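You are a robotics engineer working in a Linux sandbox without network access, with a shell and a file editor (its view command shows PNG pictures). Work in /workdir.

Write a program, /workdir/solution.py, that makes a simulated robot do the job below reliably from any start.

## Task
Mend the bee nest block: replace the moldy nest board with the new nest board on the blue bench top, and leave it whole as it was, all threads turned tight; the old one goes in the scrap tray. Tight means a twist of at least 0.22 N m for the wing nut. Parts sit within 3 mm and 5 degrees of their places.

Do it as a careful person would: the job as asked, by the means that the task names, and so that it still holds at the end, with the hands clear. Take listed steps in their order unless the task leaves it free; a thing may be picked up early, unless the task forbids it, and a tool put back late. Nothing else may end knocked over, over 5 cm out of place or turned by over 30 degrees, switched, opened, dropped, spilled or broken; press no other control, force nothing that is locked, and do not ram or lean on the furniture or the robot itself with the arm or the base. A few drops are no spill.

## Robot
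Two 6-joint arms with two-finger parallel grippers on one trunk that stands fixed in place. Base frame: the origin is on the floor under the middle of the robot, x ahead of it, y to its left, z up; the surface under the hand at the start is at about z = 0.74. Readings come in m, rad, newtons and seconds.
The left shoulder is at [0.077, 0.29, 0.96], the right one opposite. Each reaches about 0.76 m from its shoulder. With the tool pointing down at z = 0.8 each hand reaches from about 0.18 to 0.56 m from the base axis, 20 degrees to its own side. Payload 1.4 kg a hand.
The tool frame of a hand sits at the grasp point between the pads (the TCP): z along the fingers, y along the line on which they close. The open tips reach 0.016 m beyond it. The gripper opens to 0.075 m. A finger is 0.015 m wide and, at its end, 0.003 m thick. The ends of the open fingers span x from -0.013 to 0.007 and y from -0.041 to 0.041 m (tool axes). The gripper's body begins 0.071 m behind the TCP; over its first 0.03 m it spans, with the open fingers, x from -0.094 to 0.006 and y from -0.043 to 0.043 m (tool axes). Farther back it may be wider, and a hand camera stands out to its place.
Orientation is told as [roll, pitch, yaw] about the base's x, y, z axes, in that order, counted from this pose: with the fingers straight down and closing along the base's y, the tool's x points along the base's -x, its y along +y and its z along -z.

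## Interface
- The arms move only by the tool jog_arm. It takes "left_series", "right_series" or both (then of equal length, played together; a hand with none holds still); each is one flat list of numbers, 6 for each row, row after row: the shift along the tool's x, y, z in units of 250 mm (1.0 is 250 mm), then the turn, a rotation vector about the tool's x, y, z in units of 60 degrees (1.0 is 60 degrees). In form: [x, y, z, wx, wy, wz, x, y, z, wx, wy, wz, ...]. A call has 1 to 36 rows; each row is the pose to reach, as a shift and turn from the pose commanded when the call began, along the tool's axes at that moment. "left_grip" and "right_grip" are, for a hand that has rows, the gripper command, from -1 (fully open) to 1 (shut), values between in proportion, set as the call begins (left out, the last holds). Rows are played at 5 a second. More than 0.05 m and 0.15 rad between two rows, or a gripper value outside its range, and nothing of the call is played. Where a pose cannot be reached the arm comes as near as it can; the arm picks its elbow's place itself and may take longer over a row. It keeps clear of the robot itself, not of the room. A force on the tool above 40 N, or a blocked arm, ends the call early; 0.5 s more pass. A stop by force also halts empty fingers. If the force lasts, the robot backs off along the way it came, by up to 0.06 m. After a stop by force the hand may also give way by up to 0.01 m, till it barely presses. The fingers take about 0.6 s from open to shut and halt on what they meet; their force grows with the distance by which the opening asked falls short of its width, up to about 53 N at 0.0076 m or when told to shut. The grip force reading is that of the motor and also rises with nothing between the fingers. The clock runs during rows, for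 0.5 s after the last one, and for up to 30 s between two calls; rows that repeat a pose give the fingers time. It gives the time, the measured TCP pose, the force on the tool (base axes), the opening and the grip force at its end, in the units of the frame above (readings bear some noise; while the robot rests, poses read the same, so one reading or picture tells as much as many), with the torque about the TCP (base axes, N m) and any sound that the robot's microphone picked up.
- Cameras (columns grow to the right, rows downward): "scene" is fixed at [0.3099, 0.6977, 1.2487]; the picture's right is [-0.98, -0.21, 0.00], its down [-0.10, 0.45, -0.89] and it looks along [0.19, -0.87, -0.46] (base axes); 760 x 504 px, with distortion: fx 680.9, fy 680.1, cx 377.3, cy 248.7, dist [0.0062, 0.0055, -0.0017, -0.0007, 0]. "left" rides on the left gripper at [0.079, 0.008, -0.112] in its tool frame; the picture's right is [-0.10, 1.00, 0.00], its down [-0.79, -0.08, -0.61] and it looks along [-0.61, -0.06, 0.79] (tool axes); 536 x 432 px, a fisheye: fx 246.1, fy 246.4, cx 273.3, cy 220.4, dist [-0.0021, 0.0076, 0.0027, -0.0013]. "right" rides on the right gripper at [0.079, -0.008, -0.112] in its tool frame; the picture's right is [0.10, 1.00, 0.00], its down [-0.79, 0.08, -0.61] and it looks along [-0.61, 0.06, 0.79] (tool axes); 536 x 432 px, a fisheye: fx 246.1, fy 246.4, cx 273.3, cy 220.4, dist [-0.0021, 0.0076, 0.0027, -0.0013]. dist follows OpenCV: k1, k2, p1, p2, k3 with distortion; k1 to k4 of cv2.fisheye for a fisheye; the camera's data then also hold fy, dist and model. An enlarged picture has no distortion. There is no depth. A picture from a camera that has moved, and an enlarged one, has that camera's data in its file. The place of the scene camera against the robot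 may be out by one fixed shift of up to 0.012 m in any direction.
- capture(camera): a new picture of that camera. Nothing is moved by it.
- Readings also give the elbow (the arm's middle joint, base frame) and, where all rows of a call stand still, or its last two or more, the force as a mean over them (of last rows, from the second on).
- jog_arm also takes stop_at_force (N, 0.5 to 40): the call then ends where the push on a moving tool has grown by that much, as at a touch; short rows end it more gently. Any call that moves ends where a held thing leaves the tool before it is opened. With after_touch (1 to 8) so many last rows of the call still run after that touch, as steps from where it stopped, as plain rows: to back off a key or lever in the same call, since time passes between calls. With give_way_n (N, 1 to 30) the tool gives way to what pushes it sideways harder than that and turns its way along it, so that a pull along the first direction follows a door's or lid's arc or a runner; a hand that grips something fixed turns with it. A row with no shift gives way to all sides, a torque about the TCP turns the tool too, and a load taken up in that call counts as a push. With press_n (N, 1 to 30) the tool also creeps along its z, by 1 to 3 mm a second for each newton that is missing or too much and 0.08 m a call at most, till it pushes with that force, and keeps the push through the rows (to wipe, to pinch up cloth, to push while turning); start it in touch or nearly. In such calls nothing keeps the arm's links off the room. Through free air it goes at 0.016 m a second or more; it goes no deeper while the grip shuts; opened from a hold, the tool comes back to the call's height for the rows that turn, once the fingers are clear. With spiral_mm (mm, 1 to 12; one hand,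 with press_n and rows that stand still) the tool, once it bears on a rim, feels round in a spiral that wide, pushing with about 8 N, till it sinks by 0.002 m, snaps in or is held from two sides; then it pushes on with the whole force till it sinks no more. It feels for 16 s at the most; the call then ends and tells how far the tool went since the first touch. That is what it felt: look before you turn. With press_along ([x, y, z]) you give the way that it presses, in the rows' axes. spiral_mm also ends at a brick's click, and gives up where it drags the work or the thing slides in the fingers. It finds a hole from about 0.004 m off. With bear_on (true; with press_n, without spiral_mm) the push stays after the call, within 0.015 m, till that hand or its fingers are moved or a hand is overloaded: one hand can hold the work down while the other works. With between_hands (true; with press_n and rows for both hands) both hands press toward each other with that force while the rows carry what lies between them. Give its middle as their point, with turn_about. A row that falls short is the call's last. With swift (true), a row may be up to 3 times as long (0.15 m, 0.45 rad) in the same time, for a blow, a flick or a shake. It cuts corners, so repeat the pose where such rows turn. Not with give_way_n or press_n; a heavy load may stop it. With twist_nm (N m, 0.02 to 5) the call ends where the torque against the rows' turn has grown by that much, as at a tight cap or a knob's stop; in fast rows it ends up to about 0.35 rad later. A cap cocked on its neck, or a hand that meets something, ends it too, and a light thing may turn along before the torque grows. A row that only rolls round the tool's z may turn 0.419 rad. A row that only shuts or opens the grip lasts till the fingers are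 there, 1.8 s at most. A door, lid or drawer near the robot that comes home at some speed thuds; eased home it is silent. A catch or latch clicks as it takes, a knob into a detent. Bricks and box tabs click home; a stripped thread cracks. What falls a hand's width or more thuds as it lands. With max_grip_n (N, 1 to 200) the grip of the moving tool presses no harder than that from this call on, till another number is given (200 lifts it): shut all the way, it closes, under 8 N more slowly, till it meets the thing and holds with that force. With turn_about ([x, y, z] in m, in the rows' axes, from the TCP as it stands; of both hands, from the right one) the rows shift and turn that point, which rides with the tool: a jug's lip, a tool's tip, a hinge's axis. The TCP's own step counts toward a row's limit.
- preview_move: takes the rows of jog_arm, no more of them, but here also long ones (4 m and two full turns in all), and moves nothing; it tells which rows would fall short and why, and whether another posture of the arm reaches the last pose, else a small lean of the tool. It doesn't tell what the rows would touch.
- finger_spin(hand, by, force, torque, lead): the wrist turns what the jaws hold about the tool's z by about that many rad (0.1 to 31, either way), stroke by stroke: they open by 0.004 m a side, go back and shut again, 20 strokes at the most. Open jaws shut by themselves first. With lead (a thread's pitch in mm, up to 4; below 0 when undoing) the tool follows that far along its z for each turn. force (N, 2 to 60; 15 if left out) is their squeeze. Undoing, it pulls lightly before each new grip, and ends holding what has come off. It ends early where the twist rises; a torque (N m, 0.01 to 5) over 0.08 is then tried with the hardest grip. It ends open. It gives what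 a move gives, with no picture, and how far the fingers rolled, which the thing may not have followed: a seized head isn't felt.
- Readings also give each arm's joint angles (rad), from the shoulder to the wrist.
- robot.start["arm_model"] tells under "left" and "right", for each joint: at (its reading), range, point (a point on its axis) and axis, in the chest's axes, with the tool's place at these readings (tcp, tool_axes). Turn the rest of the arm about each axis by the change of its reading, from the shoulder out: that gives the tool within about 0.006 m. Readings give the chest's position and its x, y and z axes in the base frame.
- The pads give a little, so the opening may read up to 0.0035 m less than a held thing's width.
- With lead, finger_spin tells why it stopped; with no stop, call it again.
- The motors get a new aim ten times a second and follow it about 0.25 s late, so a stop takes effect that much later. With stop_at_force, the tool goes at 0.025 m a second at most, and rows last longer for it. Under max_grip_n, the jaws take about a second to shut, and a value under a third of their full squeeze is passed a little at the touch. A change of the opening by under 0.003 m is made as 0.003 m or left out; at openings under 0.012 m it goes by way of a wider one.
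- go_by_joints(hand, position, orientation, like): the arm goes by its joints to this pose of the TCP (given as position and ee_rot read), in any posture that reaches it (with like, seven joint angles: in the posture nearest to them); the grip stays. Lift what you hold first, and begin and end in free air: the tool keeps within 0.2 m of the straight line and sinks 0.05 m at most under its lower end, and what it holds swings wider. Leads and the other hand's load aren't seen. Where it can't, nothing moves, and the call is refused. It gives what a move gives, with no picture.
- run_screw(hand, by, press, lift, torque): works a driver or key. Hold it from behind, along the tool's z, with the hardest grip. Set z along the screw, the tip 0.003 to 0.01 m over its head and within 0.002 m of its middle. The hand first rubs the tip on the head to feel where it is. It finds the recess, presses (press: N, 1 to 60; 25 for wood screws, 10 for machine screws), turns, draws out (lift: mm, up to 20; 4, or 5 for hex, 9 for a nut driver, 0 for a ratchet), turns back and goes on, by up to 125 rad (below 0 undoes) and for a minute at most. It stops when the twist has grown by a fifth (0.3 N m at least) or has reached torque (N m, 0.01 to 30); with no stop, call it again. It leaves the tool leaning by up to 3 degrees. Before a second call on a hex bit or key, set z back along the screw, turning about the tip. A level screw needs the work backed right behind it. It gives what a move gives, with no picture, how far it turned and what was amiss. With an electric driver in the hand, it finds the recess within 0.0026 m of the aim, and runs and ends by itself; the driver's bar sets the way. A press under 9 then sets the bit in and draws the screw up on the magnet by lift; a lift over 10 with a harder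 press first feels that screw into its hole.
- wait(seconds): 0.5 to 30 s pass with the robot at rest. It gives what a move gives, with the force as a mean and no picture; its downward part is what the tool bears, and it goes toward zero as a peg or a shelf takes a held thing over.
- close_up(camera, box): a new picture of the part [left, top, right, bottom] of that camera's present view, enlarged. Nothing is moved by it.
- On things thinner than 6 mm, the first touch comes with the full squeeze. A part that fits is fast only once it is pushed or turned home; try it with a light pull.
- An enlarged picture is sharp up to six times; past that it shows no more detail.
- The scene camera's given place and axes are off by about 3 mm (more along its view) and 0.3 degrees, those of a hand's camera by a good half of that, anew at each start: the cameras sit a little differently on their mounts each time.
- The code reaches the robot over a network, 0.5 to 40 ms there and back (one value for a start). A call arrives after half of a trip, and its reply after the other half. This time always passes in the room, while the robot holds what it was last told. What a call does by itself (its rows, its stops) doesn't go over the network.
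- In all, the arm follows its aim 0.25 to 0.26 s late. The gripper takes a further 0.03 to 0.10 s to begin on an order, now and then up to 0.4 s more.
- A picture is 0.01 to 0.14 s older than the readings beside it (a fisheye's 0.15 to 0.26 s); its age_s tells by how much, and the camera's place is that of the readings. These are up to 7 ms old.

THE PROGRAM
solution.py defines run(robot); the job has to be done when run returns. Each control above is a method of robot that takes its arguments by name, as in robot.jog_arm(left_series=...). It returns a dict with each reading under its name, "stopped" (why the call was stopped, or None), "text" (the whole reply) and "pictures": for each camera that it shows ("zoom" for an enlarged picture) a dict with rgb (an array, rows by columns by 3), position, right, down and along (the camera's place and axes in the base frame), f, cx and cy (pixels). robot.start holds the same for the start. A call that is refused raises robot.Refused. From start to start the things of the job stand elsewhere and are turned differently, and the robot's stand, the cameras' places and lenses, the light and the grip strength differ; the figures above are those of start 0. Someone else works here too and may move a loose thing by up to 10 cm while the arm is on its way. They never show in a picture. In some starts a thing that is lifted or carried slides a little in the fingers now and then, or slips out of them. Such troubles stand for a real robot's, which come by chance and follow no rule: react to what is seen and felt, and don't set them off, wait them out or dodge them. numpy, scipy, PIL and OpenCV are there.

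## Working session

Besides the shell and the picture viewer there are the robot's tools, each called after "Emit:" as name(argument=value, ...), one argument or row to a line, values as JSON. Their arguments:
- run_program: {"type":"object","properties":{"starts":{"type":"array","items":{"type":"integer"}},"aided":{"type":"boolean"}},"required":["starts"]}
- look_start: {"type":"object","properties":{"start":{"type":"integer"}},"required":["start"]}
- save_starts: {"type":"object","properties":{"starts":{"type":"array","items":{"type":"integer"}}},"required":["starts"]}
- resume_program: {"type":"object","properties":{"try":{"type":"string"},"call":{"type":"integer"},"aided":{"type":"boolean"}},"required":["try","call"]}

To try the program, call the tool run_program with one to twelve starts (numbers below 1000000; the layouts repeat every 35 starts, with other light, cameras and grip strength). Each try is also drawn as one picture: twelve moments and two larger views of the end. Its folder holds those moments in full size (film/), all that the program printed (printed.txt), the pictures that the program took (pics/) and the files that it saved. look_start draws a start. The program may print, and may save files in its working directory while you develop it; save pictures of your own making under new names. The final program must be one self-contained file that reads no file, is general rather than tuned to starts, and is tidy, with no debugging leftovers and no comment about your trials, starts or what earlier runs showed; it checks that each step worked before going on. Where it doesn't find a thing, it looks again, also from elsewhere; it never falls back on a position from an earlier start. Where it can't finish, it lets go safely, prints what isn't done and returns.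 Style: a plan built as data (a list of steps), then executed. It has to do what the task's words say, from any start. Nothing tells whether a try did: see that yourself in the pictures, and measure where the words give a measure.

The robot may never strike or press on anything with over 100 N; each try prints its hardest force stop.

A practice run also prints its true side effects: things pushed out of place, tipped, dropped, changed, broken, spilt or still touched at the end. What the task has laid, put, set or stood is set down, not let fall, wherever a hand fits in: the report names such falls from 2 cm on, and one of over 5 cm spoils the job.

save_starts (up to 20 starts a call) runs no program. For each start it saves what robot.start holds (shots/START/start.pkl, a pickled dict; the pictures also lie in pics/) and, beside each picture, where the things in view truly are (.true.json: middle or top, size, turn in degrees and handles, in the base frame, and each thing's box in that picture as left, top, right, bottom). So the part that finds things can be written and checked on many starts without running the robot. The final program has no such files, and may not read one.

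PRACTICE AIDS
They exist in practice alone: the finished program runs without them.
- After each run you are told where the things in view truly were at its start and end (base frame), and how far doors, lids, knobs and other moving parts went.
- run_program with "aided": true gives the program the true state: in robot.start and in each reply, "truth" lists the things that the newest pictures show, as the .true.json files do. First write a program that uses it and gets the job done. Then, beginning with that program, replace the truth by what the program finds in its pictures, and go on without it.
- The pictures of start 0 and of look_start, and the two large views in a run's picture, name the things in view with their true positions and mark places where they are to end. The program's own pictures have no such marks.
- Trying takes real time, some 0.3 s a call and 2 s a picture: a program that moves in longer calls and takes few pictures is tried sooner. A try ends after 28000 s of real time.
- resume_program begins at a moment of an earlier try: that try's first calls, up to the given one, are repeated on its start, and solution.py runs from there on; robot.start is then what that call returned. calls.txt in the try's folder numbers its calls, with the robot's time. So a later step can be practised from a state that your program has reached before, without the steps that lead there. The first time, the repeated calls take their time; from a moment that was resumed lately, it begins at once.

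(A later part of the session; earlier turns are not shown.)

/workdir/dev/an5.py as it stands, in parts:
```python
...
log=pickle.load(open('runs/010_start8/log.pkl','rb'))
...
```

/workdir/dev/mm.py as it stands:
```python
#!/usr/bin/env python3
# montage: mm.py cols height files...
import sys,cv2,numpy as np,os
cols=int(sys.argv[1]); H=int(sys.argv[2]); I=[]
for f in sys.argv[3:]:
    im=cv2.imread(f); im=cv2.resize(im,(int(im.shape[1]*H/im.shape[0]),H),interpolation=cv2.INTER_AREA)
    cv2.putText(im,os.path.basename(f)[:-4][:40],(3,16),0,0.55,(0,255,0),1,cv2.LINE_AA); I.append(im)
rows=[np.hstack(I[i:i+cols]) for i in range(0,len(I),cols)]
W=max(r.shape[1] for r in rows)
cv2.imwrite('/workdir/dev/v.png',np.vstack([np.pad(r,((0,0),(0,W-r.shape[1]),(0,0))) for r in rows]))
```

View /workdir/start0/pics/000_scene.png

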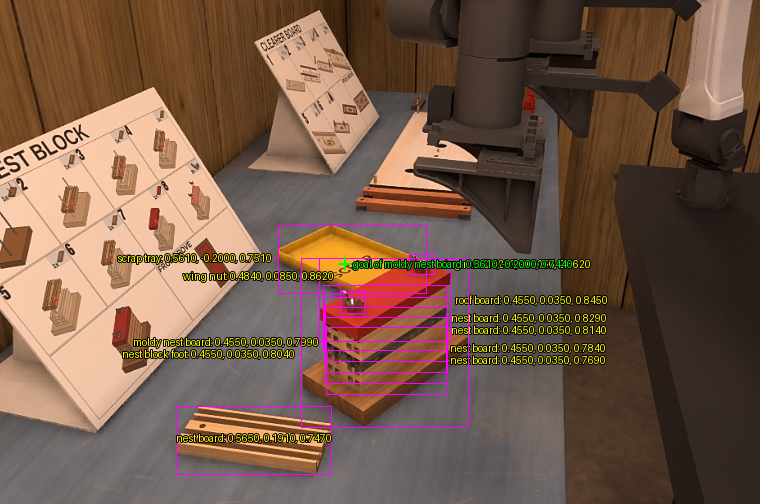

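View /workdir/dev/m0.png

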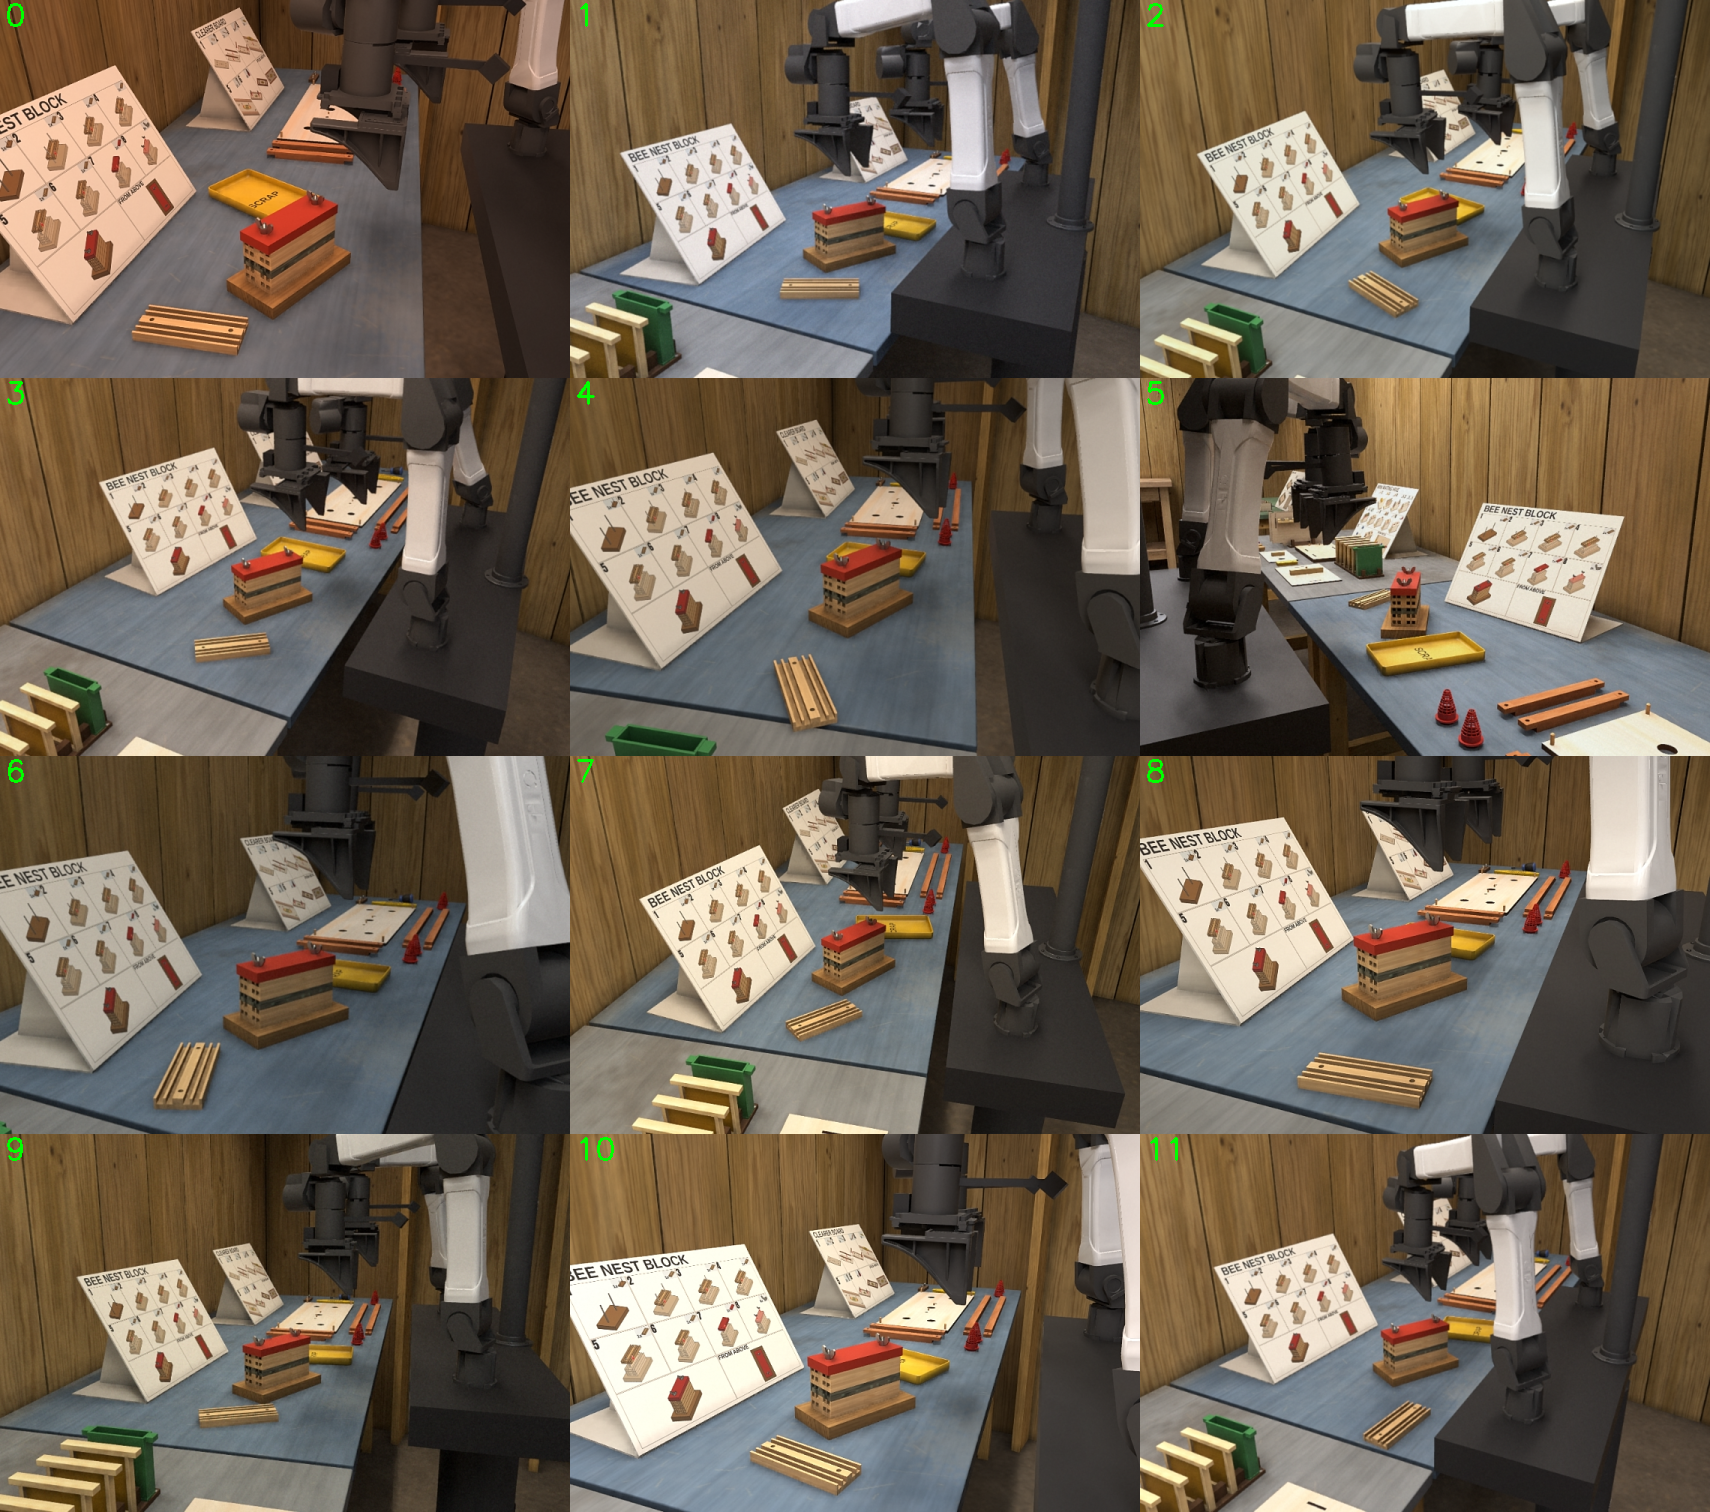

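```bash
cd /workdir; ls runs/010_start8/pics/*.png | head -40; cat dev/tab.py; python3 dev/tab.py
```

```text
runs/010_start8/pics/000_left.png
runs/010_start8/pics/000_right.png
runs/010_start8/pics/000_scene.png
runs/010_start8/pics/004_zoom.png
runs/010_start8/pics/005_left.png
runs/010_start8/pics/007_zoom.png
runs/010_start8/pics/009_zoom.png
runs/010_start8/pics/011_zoom.png
runs/010_start8/pics/013_zoom.png
runs/010_start8/pics/016_zoom.png
runs/010_start8/pics/018_zoom.png
runs/010_start8/pics/020_zoom.png
runs/010_start8/pics/022_zoom.png
runs/010_start8/pics/024_zoom.png
runs/010_start8/pics/027_zoom.png
runs/010_start8/pics/044_zoom.png
runs/010_start8/pics/047_zoom.png
runs/010_start8/pics/049_zoom.png
runs/010_start8/pics/051_zoom.png
runs/010_start8/pics/054_zoom.png
runs/010_start8/pics/056_zoom.png
runs/010_start8/pics/058_zoom.png
runs/010_start8/pics/059_left.png
runs/010_start8/pics/062_left.png
runs/010_start8/pics/064_zoom.png
runs/010_start8/pics/065_left.png
runs/010_start8/pics/067_zoom.png
import json,pickle,numpy as np
for i in range(35):
    s=pickle.load(open(f'shots/{i}/start.pkl','rb'))
    T={}
    for c in ['scene','left','right']:
        for t in json.load(open(f'shots/{i}/pics/000_{c}.true.json'))['things']:
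            if 'centre' in t: T[(t['name'],tuple(t['centre']))]=t
    T=list(T.values())
    foot=[t for t in T if t['name']=='nest block foot'][0]
    nb=[t for t in T if t['name']=='nest board']
    new=[t for t in nb if t['centre'][2]<0.755]
    m=[t for t in T if t['name']=='moldy nest board']
    tray=[t for t in T if t['name']=='scrap tray']
    nuts=[t for t in T if t['name']=='wing nut']
    print(i,'foot',foot['centre'],foot['yaw'],foot['size'],'n',len(nb),'new',[(t['centre'],t['yaw'],t['tilt']) for t in new],'mold',[(t['centre'][2],t['yaw']) for t in m],'tray',[(t['centre'][:2],t['yaw']) for t in tray],'nuts',[(t['centre'][2],t['yaw']) for t in nuts],'cam',s['pictures']['scene']['position'].round(2),s['pictures']['scene']['f'])
    print('     ',sorted(set(t['name'] for t in T)-{'nest board','moldy nest board','scrap tray','wing nut','nest block foot','roof board'}), s['chest position'])
0 foot [0.455, 0.035, 0.804] -30.0 [0.1, 0.19, 0.129] n 5 new [([0.565, 0.191, 0.747], -88.0, 0)] mold [(0.799, -30.0)] tray [([0.561, -0.2], -118.0)] nuts [(0.862, -30.0), (0.862, -30.0)] cam [0.31 0.7  1.25] 680.9
      ['escape cone'] [0.0001, -0.0001, 0.96]
1 foot [0.405, 0.085, 0.804] -30.0 [0.1, 0.19, 0.129] n 5 new [([0.375, 0.272, 0.747], 116.0, 0)] mold [(0.799, -30.0)] tray [([0.394, -0.133], -94.0)] nuts [(0.862, -30.0), (0.862, -30.0)] cam [-0.09  1.07  1.19] 680.9
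      ['escape cone', 'frame feeder', 'short batten'] [-0.0002, 0.0, 0.9599]
2 foot [0.405, 0.085, 0.804] -30.0 [0.1, 0.19, 0.129] n 5 new [([0.393, 0.307, 0.747], 68.0, 0)] mold [(0.799, -30.0)] tray [([0.46, -0.147], -108.0)] nuts [(0.862, -30.0), (0.862, -30.0)] cam [-0.06  1.06  1.3 ] 680.9
      ['escape cone', 'short batten'] [0.0002, 0.0003, 0.96]
3 foot [0.455, 0.135, 0.804] -30.0 [0.1, 0.19, 0.129] n 5 new [([0.436, 0.335, 0.747], 127.0, 0)] mold [(0.799, -30.0)] tray [([0.484, -0.138], -92.0)] nuts [(0.862, -30.0), (0.862, -30.0)] cam [-0.03  1.07  1.36] 680.9
      ['escape cone'] [0.0001, -0.0, 0.96]
4 foot [0.405, -0.065, 0.804] -30.0 [0.1, 0.19, 0.129] n 5 new [([0.436, 0.206, 0.747], -149.0, 0)] mold [(0.799, -30.0)] tray [([0.424, -0.326], -100.0)] nuts [(0.862, -30.0), (0.862, -30.0)] cam [0.24 0.74 1.16] 642.9
      ['escape cone'] [-0.0002, 0.0, 0.9601]
5 foot [0.505, 0.085, 0.804] -30.0 [0.1, 0.19, 0.129] n 5 new [([0.509, 0.301, 0.747], 117.0, 0)] mold [(0.799, -30.0)] tray [([0.454, -0.112], -95.0)] nuts [(0.862, -30.0), (0.862, -30.0)] cam [ 0.02 -0.97  1.14] 680.9
      ['escape cone'] [-0.0, 0.0001, 0.9601]
6 foot [0.405, -0.065, 0.804] -30.0 [0.1, 0.19, 0.129] n 5 new [([0.458, 0.15, 0.747], 21.0, 0)] mold [(0.799, -30.0)] tray [([0.401, -0.327], -92.0)] nuts [(0.862, -30.0), (0.862, -30.0)] cam [0.11 0.68 1.09] 680.9
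      ['escape cone', 'short batten'] [-0.0001, 0.0, 0.9599]
7 foot [0.405, -0.015, 0.804] -30.0 [0.1, 0.19, 0.129] n 5 new [([0.419, 0.199, 0.747], 138.0, 0)] mold [(0.799, -30.0)] tray [([0.355, -0.292], -77.0)] nuts [(0.862, -30.0), (0.862, -30.0)] cam [0.16 1.05 1.34] 680.9
      ['escape cone', 'leaflet', 'short batten'] [-0.0, -0.0, 0.96]
8 foot [0.405, 0.035, 0.804] -30.0 [0.1, 0.19, 0.129] n 5 new [([0.349, 0.294, 0.747], 95.0, 0)] mold [(0.799, -30.0)] tray [([0.439, -0.235], -97.0)] nuts [(0.862, -30.0), (0.862, -30.0)] cam [0.1  0.77 1.09] 680.9
      ['escape cone', 'short batten'] [0.0002, 0.0, 0.9601]
9 foot [0.455, 0.085, 0.804] -30.0 [0.1, 0.19, 0.129] n 5 new [([0.486, 0.276, 0.747], 116.0, 0)] mold [(0.799, -30.0)] tray [([0.422, -0.178], -86.0)] nuts [(0.862, -30.0), (0.862, -30.0)] cam [0.17 1.16 1.13] 680.9
      ['escape cone'] [-0.0001, 0.0001, 0.9599]
10 foot [0.455, -0.065, 0.804] -30.0 [0.1, 0.19, 0.129] n 5 new [([0.459, 0.123, 0.747], -101.0, 0)] mold [(0.799, -30.0)] tray [([0.463, -0.318], -110.0)] nuts [(0.862, -30.0), (0.862, -30.0)] cam [0.17 0.65 1.1 ] 633.2
      ['escape cone'] [0.0, -0.0002, 0.96]
11 foot [0.405, 0.035, 0.804] -30.0 [0.1, 0.19, 0.129] n 5 new [([0.317, 0.278, 0.747], -7.0, 0)] mold [(0.799, -30.0)] tray [([0.351, -0.242], -79.0)] nuts [(0.862, -30.0), (0.862, -30.0)] cam [-0.13  1.04  1.32] 680.9
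      ['escape cone', 'short batten'] [-0.0001, 0.0001, 0.9599]
12 foot [0.455, -0.065, 0.804] -30.0 [0.1, 0.19, 0.129] n 5 new [([0.429, 0.157, 0.747], 154.0, 0)] mold [(0.799, -30.0)] tray [([0.407, -0.334], -70.0)] nuts [(0.862, -30.0), (0.862, -30.0)] cam [-0.01  0.63  1.07] 680.9
      ['escape cone', 'short batten'] [0.0001, -0.0001, 0.96]
13 foot [0.405, 0.085, 0.804] -30.0 [0.1, 0.19, 0.129] n 5 new [([0.441, 0.246, 0.747], -96.0, 0)] mold [(0.799, -30.0)] tray [([0.366, -0.144], -73.0)] nuts [(0.862, -30.0), (0.862, -30.0)] cam [-0.2   0.99  1.13] 680.9
      ['escape cone', 'short batten'] [0.0001, -0.0001, 0.9598]
14 foot [0.505, 0.085, 0.804] -30.0 [0.1, 0.19, 0.129] n 5 new [([0.451, 0.322, 0.747], 76.0, 0)] mold [(0.799, -30.0)] tray [([0.537, -0.199], -92.0)] nuts [(0.862, -30.0), (0.862, -30.0)] cam [-0.1   1.05  1.26] 680.9
      ['escape cone'] [0.0, -0.0, 0.96]
15 foot [0.455, -0.015, 0.804] -30.0 [0.1, 0.19, 0.129] n 5 new [([0.548, 0.159, 0.747], -108.0, 0)] mold [(0.799, -30.0)] tray [([0.427, -0.261], -95.0)] nuts [(0.862, -30.0), (0.862, -30.0)] cam [0.05 0.98 1.35] 680.9
      ['escape cone'] [0.0001, 0.0001, 0.9601]
16 foot [0.505, 0.135, 0.804] -30.0 [0.1, 0.19, 0.129] n 5 new [([0.605, 0.367, 0.747], -86.0, 0)] mold [(0.799, -30.0)] tray [([0.469, -0.144], -68.0)] nuts [(0.862, -30.0), (0.862, -30.0)] cam [0.02 0.78 1.11] 680.9
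      ['escape cone'] [0.0002, 0.0, 0.9601]
17 foot [0.455, 0.085, 0.804] -30.0 [0.1, 0.19, 0.129] n 5 new [([0.5, 0.267, 0.747], 76.0, 0)] mold [(0.799, -30.0)] tray [([0.507, -0.14], -84.0)] nuts [(0.862, -30.0), (0.862, -30.0)] cam [-0.31  0.82  1.34] 680.9
      ['escape cone'] [0.0, -0.0001, 0.96]
18 foot [0.505, 0.135, 0.804] -30.0 [0.1, 0.19, 0.129] n 5 new [([0.458, 0.361, 0.747], 8.0, 0)] mold [(0.799, -30.0)] tray [([0.478, -0.116], -109.0)] nuts [(0.862, -30.0), (0.862, -30.0)] cam [0.29 0.88 1.24] 581.1
      ['escape cone'] [0.0001, -0.0002, 0.9602]
19 foot [0.405, -0.015, 0.804] -30.0 [0.1, 0.19, 0.129] n 5 new [([0.39, 0.189, 0.747], 30.0, 0)] mold [(0.799, -30.0)] tray [([0.525, -0.27], -79.0)] nuts [(0.862, -30.0), (0.862, -30.0)] cam [0.12 0.71 1.09] 632.2
      ['escape cone', 'short batten'] [-0.0001, 0.0001, 0.9599]
20 foot [0.405, -0.015, 0.804] -30.0 [0.1, 0.19, 0.129] n 5 new [([0.475, 0.204, 0.747], 112.0, 0)] mold [(0.799, -30.0)] tray [([0.492, -0.267], -108.0)] nuts [(0.862, -30.0), (0.862, -30.0)] cam [0.26 0.75 1.09] 636.1
      ['escape cone', 'short batten'] [0.0001, -0.0001, 0.9599]
21 foot [0.355, 0.085, 0.804] -30.0 [0.1, 0.19, 0.129] n 5 new [([0.348, 0.283, 0.747], -56.0, 0)] mold [(0.799, -30.0)] tray [([0.456, -0.143], -89.0)] nuts [(0.862, -30.0), (0.862, -30.0)] cam [0.16 0.82 1.08] 625.4
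      ['escape cone', 'leaflet', 'short batten'] [0.0, 0.0, 0.9598]
22 foot [0.455, -0.065, 0.804] -30.0 [0.1, 0.19, 0.129] n 5 new [([0.525, 0.107, 0.747], 106.0, 0)] mold [(0.799, -30.0)] tray [([0.419, -0.304], -110.0)] nuts [(0.862, -30.0), (0.862, -30.0)] cam [-0.21  0.27  1.22] 680.9
      ['escape cone'] [-0.0, 0.0, 0.9599]
23 foot [0.455, 0.085, 0.804] -30.0 [0.1, 0.19, 0.129] n 5 new [([0.388, 0.389, 0.747], -160.0, 0)] mold [(0.799, -30.0)] tray [([0.453, -0.123], -86.0)] nuts [(0.862, -30.0), (0.862, -30.0)] cam [0.04 0.9  1.24] 633.2
      ['escape cone'] [0.0, 0.0001, 0.96]
24 foot [0.405, 0.035, 0.804] -30.0 [0.1, 0.19, 0.129] n 5 new [([0.474, 0.254, 0.747], 141.0, 0)] mold [(0.799, -30.0)] tray [([0.421, -0.232], -75.0)] nuts [(0.862, -30.0), (0.862, -30.0)] cam [0.07 0.76 1.14] 680.3
      ['escape cone'] [0.0001, -0.0, 0.9599]
25 foot [0.505, -0.065, 0.804] -30.0 [0.1, 0.19, 0.129] n 5 new [([0.428, 0.141, 0.747], -96.0, 0)] mold [(0.799, -30.0)] tray [([0.539, -0.292], -73.0)] nuts [(0.862, -30.0), (0.862, -30.0)] cam [-0.15  0.91  1.19] 680.9
      ['escape cone'] [0.0, 0.0001, 0.9601]
26 foot [0.505, 0.035, 0.804] -30.0 [0.1, 0.19, 0.129] n 5 new [([0.493, 0.258, 0.747], 59.0, 0)] mold [(0.799, -30.0)] tray [([0.563, -0.239], -58.0)] nuts [(0.862, -30.0), (0.862, -30.0)] cam [0.08 1.07 1.25] 680.9
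      ['escape cone'] [-0.0, 0.0, 0.9601]
27 foot [0.405, -0.065, 0.804] -30.0 [0.1, 0.19, 0.129] n 5 new [([0.525, 0.129, 0.747], 83.0, 0)] mold [(0.799, -30.0)] tray [([0.493, -0.326], -88.0)] nuts [(0.862, -30.0), (0.862, -30.0)] cam [-0.15 -0.72  1.2 ] 680.9
      ['escape cone'] [0.0001, 0.0003, 0.9601]
28 foot [0.455, 0.035, 0.804] -30.0 [0.1, 0.19, 0.129] n 5 new [([0.544, 0.271, 0.747], 87.0, 0)] mold [(0.799, -30.0)] tray [([0.462, -0.227], -79.0)] nuts [(0.862, -30.0), (0.862, -30.0)] cam [0.02 0.75 1.11] 680.9
      ['escape cone', 'leaflet', 'short batten'] [0.0001, 0.0001, 0.96]
29 foot [0.455, 0.035, 0.804] -30.0 [0.1, 0.19, 0.129] n 5 new [([0.506, 0.238, 0.747], -162.0, 0)] mold [(0.799, -30.0)] tray [([0.419, -0.233], -67.0)] nuts [(0.862, -30.0), (0.862, -30.0)] cam [ 0.02 -0.73  1.08] 571.3
      ['escape cone'] [-0.0, 0.0, 0.96]
30 foot [0.405, -0.065, 0.804] -30.0 [0.1, 0.19, 0.129] n 5 new [([0.559, 0.11, 0.747], -12.0, 0)] mold [(0.799, -30.0)] tray [([0.434, -0.299], -58.0)] nuts [(0.862, -30.0), (0.862, -30.0)] cam [0.27 0.67 1.26] 680.9
      ['escape cone'] [0.0, -0.0, 0.9599]
31 foot [0.405, -0.065, 0.804] -30.0 [0.1, 0.19, 0.129] n 5 new [([0.446, 0.136, 0.747], 102.0, 0)] mold [(0.799, -30.0)] tray [([0.356, -0.339], -80.0)] nuts [(0.862, -30.0), (0.862, -30.0)] cam [0.11 0.62 1.18] 680.9
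      ['escape cone', 'short batten'] [0.0, -0.0001, 0.9601]
32 foot [0.405, 0.085, 0.804] -30.0 [0.1, 0.19, 0.129] n 5 new [([0.509, 0.315, 0.747], -133.0, 0)] mold [(0.799, -30.0)] tray [([0.462, -0.165], -92.0)] nuts [(0.862, -30.0), (0.862, -30.0)] cam [0.01 0.81 1.1 ] 680.9
      ['escape cone', 'frame feeder'] [-0.0001, -0.0001, 0.9599]
33 foot [0.455, 0.085, 0.804] -30.0 [0.1, 0.19, 0.129] n 5 new [([0.519, 0.395, 0.747], -173.0, 0)] mold [(0.799, -30.0)] tray [([0.428, -0.175], -106.0)] nuts [(0.862, -30.0), (0.862, -30.0)] cam [-0.03  0.82  1.15] 680.9
      ['escape cone'] [0.0, 0.0001, 0.96]
34 foot [0.405, 0.035, 0.804] -30.0 [0.1, 0.19, 0.129] n 5 new [([0.37, 0.234, 0.747], 103.0, 0)] mold [(0.799, -30.0)] tray [([0.371, -0.246], -66.0)] nuts [(0.862, -30.0), (0.862, -30.0)] cam [-0.08  1.39  1.44] 680.9
      ['escape cone', 'leaflet'] [-0.0, -0.0001, 0.9601]
```

```bash
cd /workdir; P=runs/010_start8/pics; python3 dev/mm.py 4 432 $P/000_left.png $P/000_right.png $P/005_left.png $P/059_left.png $P/004_zoom.png $P/051_zoom.png $P/056_zoom.png $P/062_left.png $P/064_zoom.png $P/065_left.png $P/067_zoom.png
```

```text
(no output)
```

View /workdir/dev/v.png

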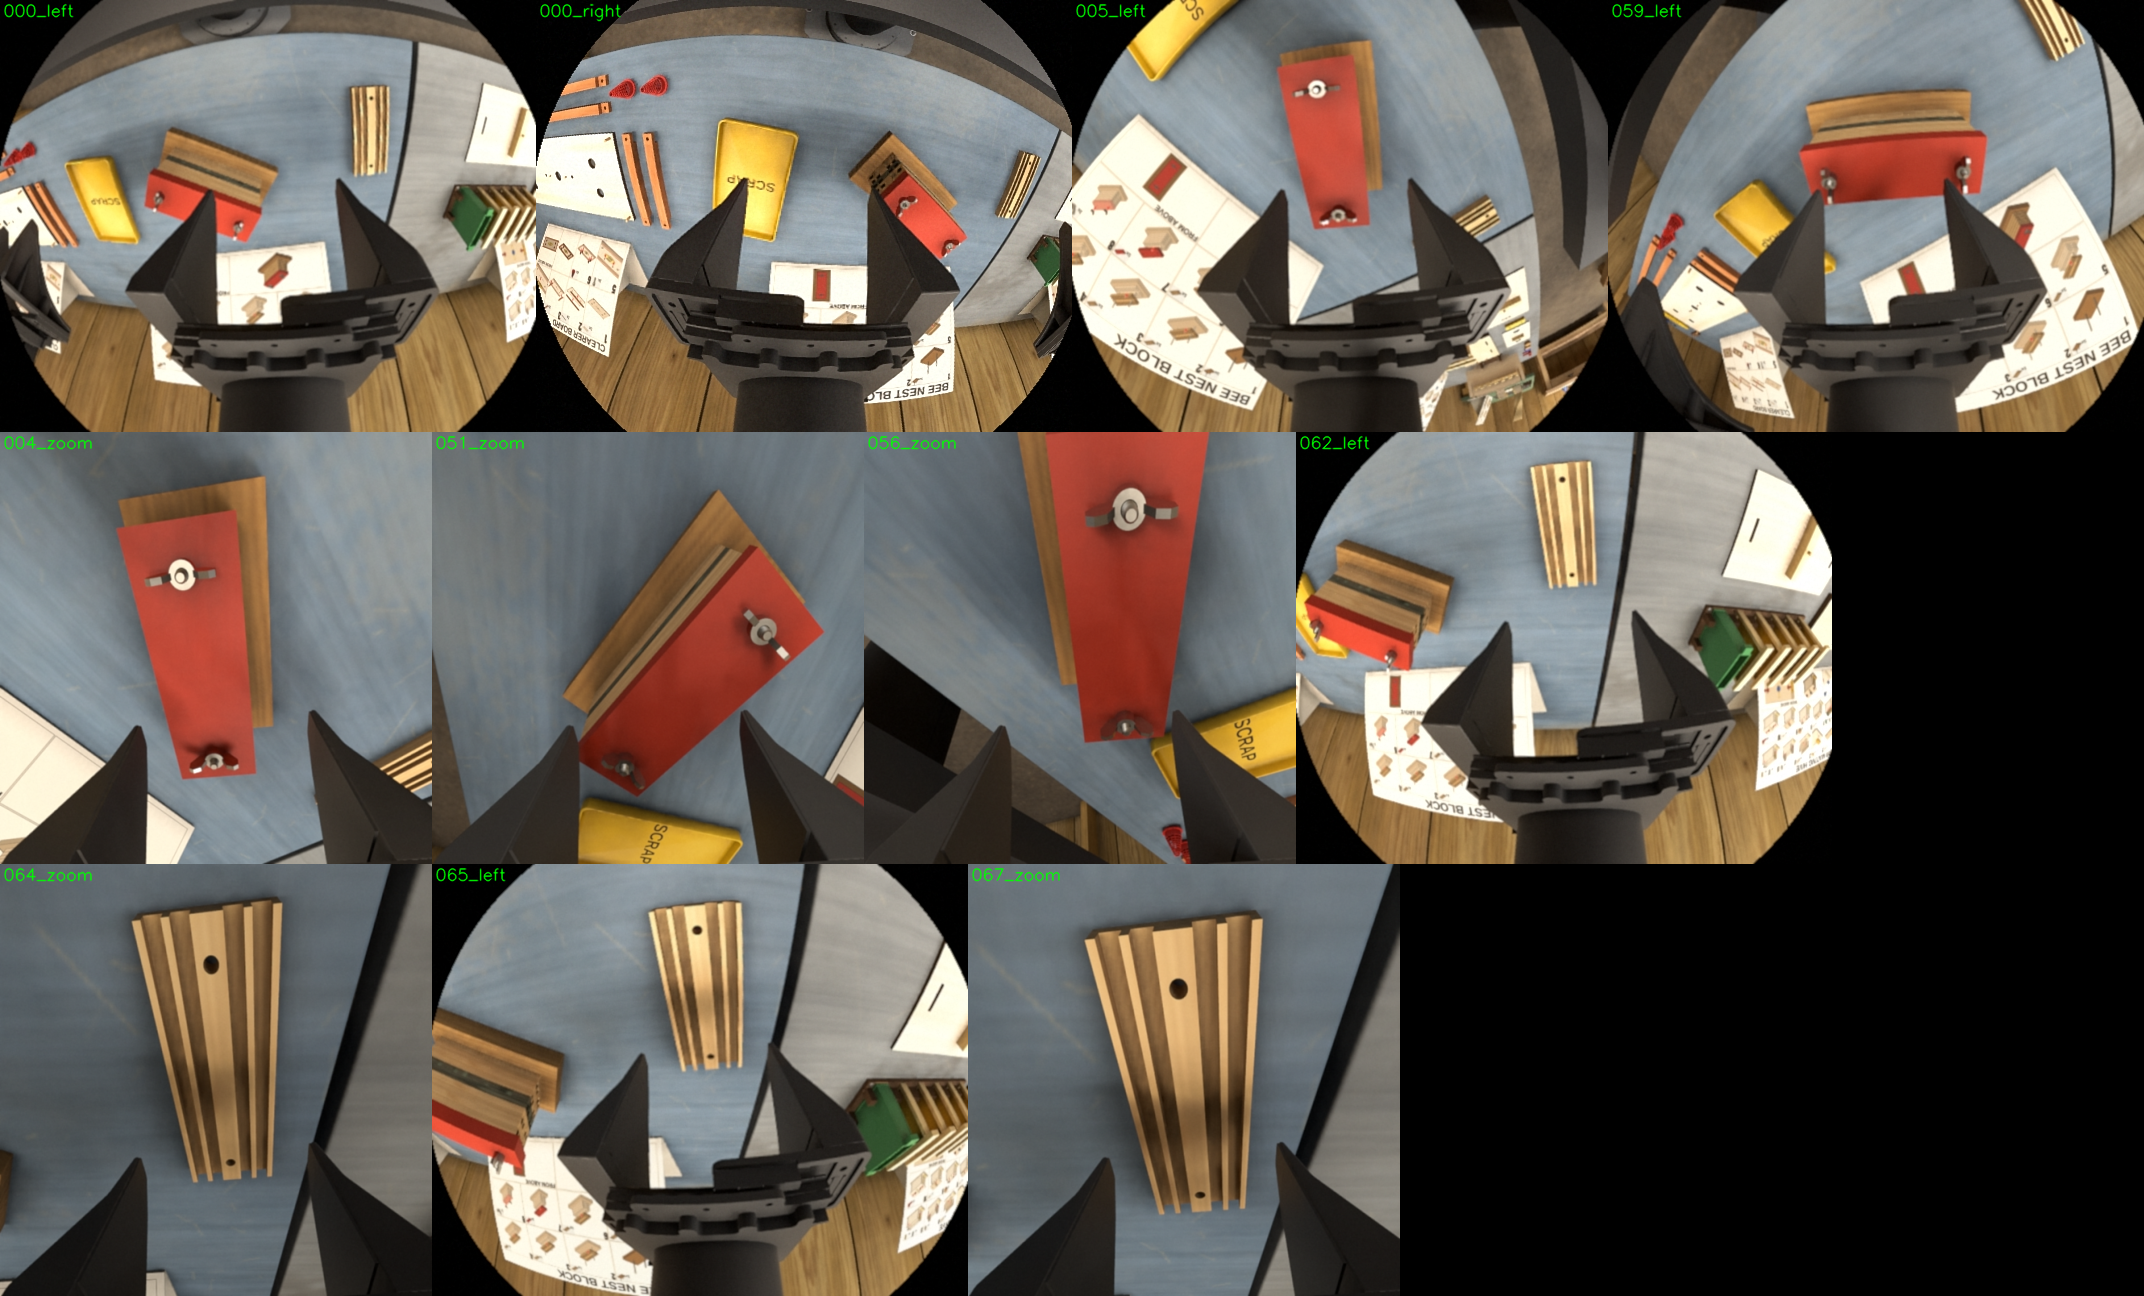

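```bash
cd /workdir; for r in 004_start12 005_start21 006_start21 007_start21 008_start21 009_start21; do echo $r; ls runs/$r/pics/*.png | xargs -n1 basename | tr '\n' ' '; echo; done; python3 - <<'E'
import pickle,numpy as np
st=pickle.load(open('shots/0/start.pkl','rb'))
print(st.keys()); print(st['arm_model']['left']); 
p=dict(st['pictures']['left']); p.pop('rgb'); print(p)
L=pickle.load(open('runs/010_start8/log.pkl','rb'))
print(L[0][1]['text']); p=dict(L[1][1]['pictures']['zoom']); p.pop('rgb'); print(p); print(L[1][1]['text'])
E
cat dev/an5.py dev/an6.py | head -90
```

```text
004_start12
000_left.png 000_right.png 000_scene.png 001_zoom.png 002_zoom.png 003_zoom.png 004_zoom.png 005_zoom.png 
005_start21
000_left.png 000_right.png 000_scene.png 004_left.png 005_zoom.png 006_zoom.png 011_left.png 012_zoom.png 013_zoom.png 
006_start21
012_scene.png 017_zoom.png 018_scene.png 019_zoom.png 021_zoom.png 022_scene.png 023_zoom.png 026_zoom.png 027_scene.png 028_zoom.png 031_zoom.png 032_scene.png 033_zoom.png 036_zoom.png 037_scene.png 038_zoom.png 
007_start21
012_scene.png 022_scene.png 023_zoom.png 036_scene.png 037_zoom.png 050_scene.png 051_zoom.png 064_scene.png 065_zoom.png 078_scene.png 079_zoom.png 092_scene.png 093_zoom.png 105_scene.png 106_zoom.png 118_scene.png 119_zoom.png 130_scene.png 131_zoom.png 142_scene.png 143_zoom.png 150_scene.png 151_zoom.png 152_zoom.png 
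008_start21
075_scene.png 076_zoom.png 085_zoom.png 086_scene.png 087_zoom.png 
009_start21
075_scene.png 084_zoom.png 094_zoom.png 095_scene.png 096_zoom.png 
dict_keys(['stopped', 'text', 't', 'left_position', 'left_ee_rot', 'left_force', 'left_wrist_torque', 'left_width', 'left_gripper_force', 'left_joint angles', 'left_elbow', 'right_position', 'right_ee_rot', 'right_force', 'right_wrist_torque', 'right_width', 'right_gripper_force', 'right_joint angles', 'right_elbow', 'chest position', 'chest axes', 'pictures', 'arm_model'])
{'at': [0.52796, 0.25395, 0.0, 1.4556, 1.42716, 1.56451, 0.52552], 'range': [[-2.58309, 3.01942], [-1.53589, 2.05949], [0.0, 0.0], [0.03491, 3.05433], [-1.53589, 1.53589], [0.03491, 3.10669], [-2.05949, 2.05949]], 'point': [[0.06, 0.3, -0.0409], [0.0773, 0.2899, 0.0], [0.0773, 0.2899, 0.0], [0.1345, 0.2565, 0.2555], [0.3513, 0.1301, 0.2811], [0.3858, 0.11, 0.2073], [0.3517, 0.1297, 0.1718]], 'axis': [[0.0, 0.0, -1.0], [0.5038, 0.8638, 0.0], [0.0, 0.0, 0.0], [0.5038, 0.8638, 0.0], [0.5038, 0.8638, 0.0], [0.8638, -0.5038, 0.0048], [-0.001, 0.0078, 1.0]], 'slides': [False, False, False, False, False, False, False], 'tcp': [0.3078, 0.1287, 0.0407], 'tool_axes': [[-1.0, 0.0024, -0.001], [0.0024, 1.0, -0.0078], [0.001, -0.0078, -1.0]]}
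{'position': array([0.2293, 0.1367, 1.1135]), 'right': array([ 0.1003,  0.9949, -0.0082]), 'down': array([ 0.787 , -0.0743,  0.6125]), 'along': array([ 0.6088, -0.0679, -0.7905]), 'f': 246.1, 'cx': 273.3, 'cy': 220.4, 'fy': 246.4, 'dist': array([-0.0021,  0.0076,  0.0027, -0.0013]), 'model': 'fisheye', 'age_s': 0.215}
t: 1.2
left_position: [0.3924, 0.0399, 0.9327]
left_ee_rot: [0.004, 0.005, 1.047]
left_force: [-3.5, 3.1, -1.2]
left_wrist_torque: [0.01, 0.03, 0.01]
left_width: 0.0751
left_gripper_force: 0.0
left_joint angles: [0.559, 0.59, 0.0, 1.246, 1.309, 1.566, 1.606]
left_elbow: [0.202, 0.2119, 1.179]
right_position: [0.3071, -0.1329, 1.0008]
right_ee_rot: [-0.002, -0.007, 0.002]
right_force: [0.8, 0.1, 0.8]
right_wrist_torque: [0.02, 0.0, 0.0]
right_width: 0.0751
right_gripper_force: 0.1
right_joint angles: [0.524, 0.243, 0.0, 1.468, 1.424, 1.576, 0.522]
right_elbow: [0.1321, -0.2581, 1.216]
chest position: [0.0002, 0.0, 0.9601]
chest axes: [[1.0, 0.0, 0.0], [0.0, 1.0, 0.0], [0.0, 0.0, 1.0]]
{'position': array([ 0.3462, -0.0252,  1.0461]), 'right': array([-0.8132,  0.5819,  0.0042]), 'down': array([0.4641, 0.6442, 0.6081]), 'along': array([ 0.3511,  0.4964, -0.7939]), 'f': 402.5, 'cx': 276.9, 'cy': 416.0, 'age_s': 0.185}
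1.64 times; it has an f, cx and cy of its own
import sys,pickle
sys.path.insert(0,'dev'); from vis0 import *
np.set_printoptions(precision=2,suppress=True,linewidth=200)
# rectify the new board's top, and the fingers' inner planes
R0=np.diag([-1.,1,-1]); outs=[]
log=pickle.load(open('runs/010_start8/log.pkl','rb'))
p=log[-1][1]['pictures']['zoom']; last=log[-2][1]
b=[t for t in last['truth'] if t['name']=='nest board' and t['centre'][2]<.75][0]
Tb=frame(b['centre'][:2]+[.74],rv([0,0,np.radians(b['yaw']+90)])); C=campose(p)
P,D=box_edges((-.075,-.029,0),(.075,.029,.015),.002); k=(P[:,2]>.0149)&((abs(P[:,1])>.0289)|(abs(P[:,1])<.006)); P=P[k];D=D[k]
im=p['rgb'].copy(); 
# hand-picked corners to start
T=inv(C)@Tb
cs=np.array([[.075,.029,.015],[.075,-.029,.015],[-.075,-.029,.015],[-.075,.029,.015]]); u=proj(p,ap(T,cs)); print(u)
pts=np.array([[604.5-496,1269-1200],[768.5-496,1249.5-1200],[754-496,1518-1200],[671-496,1524-1200]])*536/400
pts=pts[[np.argmin(np.linalg.norm(pts-a,axis=1)) for a in u]]
Kc=np.array([[p['f'],0,p['cx']],[0,p['f'],p['cy']],[0,0,1]])
ok,r,t=cv2.solvePnP(cs,pts,Kc,None,lg(T[:3,:3]).copy(),T[:3,3].copy(),True); T=frame(t.ravel(),rv(r.ravel()))
T,med,fr,u=fit(p,T,P,D,[],ranges=(3,2,2)); print(med,fr)
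if inv(T)[0,3]<0: T=T@frame(R=rv([0,0,np.pi]))
X,Y=np.meshgrid(np.arange(-.08,.08,.0001),np.arange(-.035,.035,.0001)); u=proj(p,ap(T,np.dstack([X,Y,X*0+.015])))
r=cv2.remap(p['rgb'],u[...,0].astype('f'),u[...,1].astype('f'),cv2.INTER_CUBIC)
pr=r[:,1100:1300].mean((1,2)); g=np.gradient(pr)
from scipy.signal import find_peaks
k=find_peaks(abs(g),height=1)[0]; print('edges',Y[k,0]*1e3,g[k]); print('eye',inv(T)[:3,3])
for sl in (slice(1300,1460),slice(140,300)):
    a=r[300:400,sl].mean(2); m=a<(np.percentile(a,70)+np.percentile(a,5))/2; print('hole',X[300:400,sl][m].mean()*1e3,Y[300:400,sl][m].mean()*1e3,2*np.sqrt(m.sum()/np.pi)*.1)
outs.append(r)
# fingers
H=frame(last['left_position'],Rot.from_euler('xyz',last['left_ee_rot']).as_matrix()@R0); Tc=inv(C)@H
X,Z=np.meshgrid(np.arange(-.05,.03,.0001),np.arange(-.03,.03,.0001)); f=[]
for sg in(-1,1):
    u=proj(p,ap(Tc,np.dstack([X,X*0+sg*.0375,Z]))); r=cv2.remap((255*(p['rgb']/255)**.5).astype('u1'),u[...,0].astype('f'),u[...,1].astype('f'),cv2.INTER_CUBIC)
    r[::100]=255;r[:,::100]=255; f.append(r)
outs.append(np.hstack(f))
cv2.imwrite('dev/v.png',np.vstack(outs)[...,::-1])
import sys,pickle,numpy as np
sys.path.insert(0,'dev'); from kin import *
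np.set_printoptions(precision=2,suppress=True,linewidth=200)
for n in (1,8):
    st=pickle.load(open(f'shots/{n}/start.pkl','rb')); K=Kin(st,'left')
    log=pickle.load(open(f'runs/010_start{n}/log.pkl','rb')); E=[];Tq=[]
    for tag,r in log:
        if isinstance(tag,tuple):
            q=np.array(r['left_joint angles'])[[0,1,3,4,5,6]]
            p=np.array(r['left_position']); R=Rot.from_euler('xyz',r['left_ee_rot']).as_matrix()@R0
            qm,_=K.ik(p,R,q); qc,e=K.ik(tag[1],tag[2],q)
            J=np.array([np.r_[(K.fk(qm+1e-6*v)[0]-K.fk(qm)[0]),Rot.from_matrix(K.fk(qm+1e-6*v)[1]@K.fk(qm)[1].T).as_rotvec()]/1e-6 for v in np.eye(6)])
            E.append(qc-qm); Tq.append(J@np.r_[r['left_force'],r['left_wrist_torque']])
    E=np.array(E);Tq=np.array(Tq)
    for j in range(6):
        a=np.polyfit(E[:,j],Tq[:,j],1); print(n,j,a,np.corrcoef(E[:,j],Tq[:,j])[0,1].round(2),'max tq',abs(Tq[:,j]).max().round(2))
import json
for n in range(0,35,4):
    st=pickle.load(open(f'shots/{n}/start.pkl','rb'))
    for s in('left','right'):
        p=st['pictures'][s]; R=Rot.from_euler('xyz',st[s+'_ee_rot']).as_matrix()@R0
        print(n,s,R.T@(p['position']-st[s+'_position'])*1e3,R.T@p['along'],R.T@p['right'],p['f'],p['cx'],p['cy'],p['dist'],p['rgb'].shape,p['age_s'])
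```

```bash
cd /workdir; python3 dev/mm.py 4 480 runs/005_start21/pics/005_zoom.png runs/005_start21/pics/006_zoom.png runs/005_start21/pics/012_zoom.png runs/005_start21/pics/013_zoom.png runs/004_start12/pics/00[2345]_zoom.png runs/007_start21/pics/152_zoom.png runs/008_start21/pics/076_zoom.png runs/008_start21/pics/085_zoom.png; cat runs/007_start21/calls.txt | sed -n 10,24p | cut -c1-260
```

```text
10 5.6 s capture
11 6.8 s jog_arm
12 7.5 s jog_arm
13 8.2 s jog_arm
14 11.9 s jog_arm
15 15.4 s jog_arm
16 16.5 s jog_arm
17 22.9 s jog_arm
18 22.9 s capture
19 22.9 s close_up
20 26.4 s jog_arm
21 27.5 s jog_arm
22 34.0 s jog_arm
23 37.5 s jog_arm
24 38.3 s jog_arm
```

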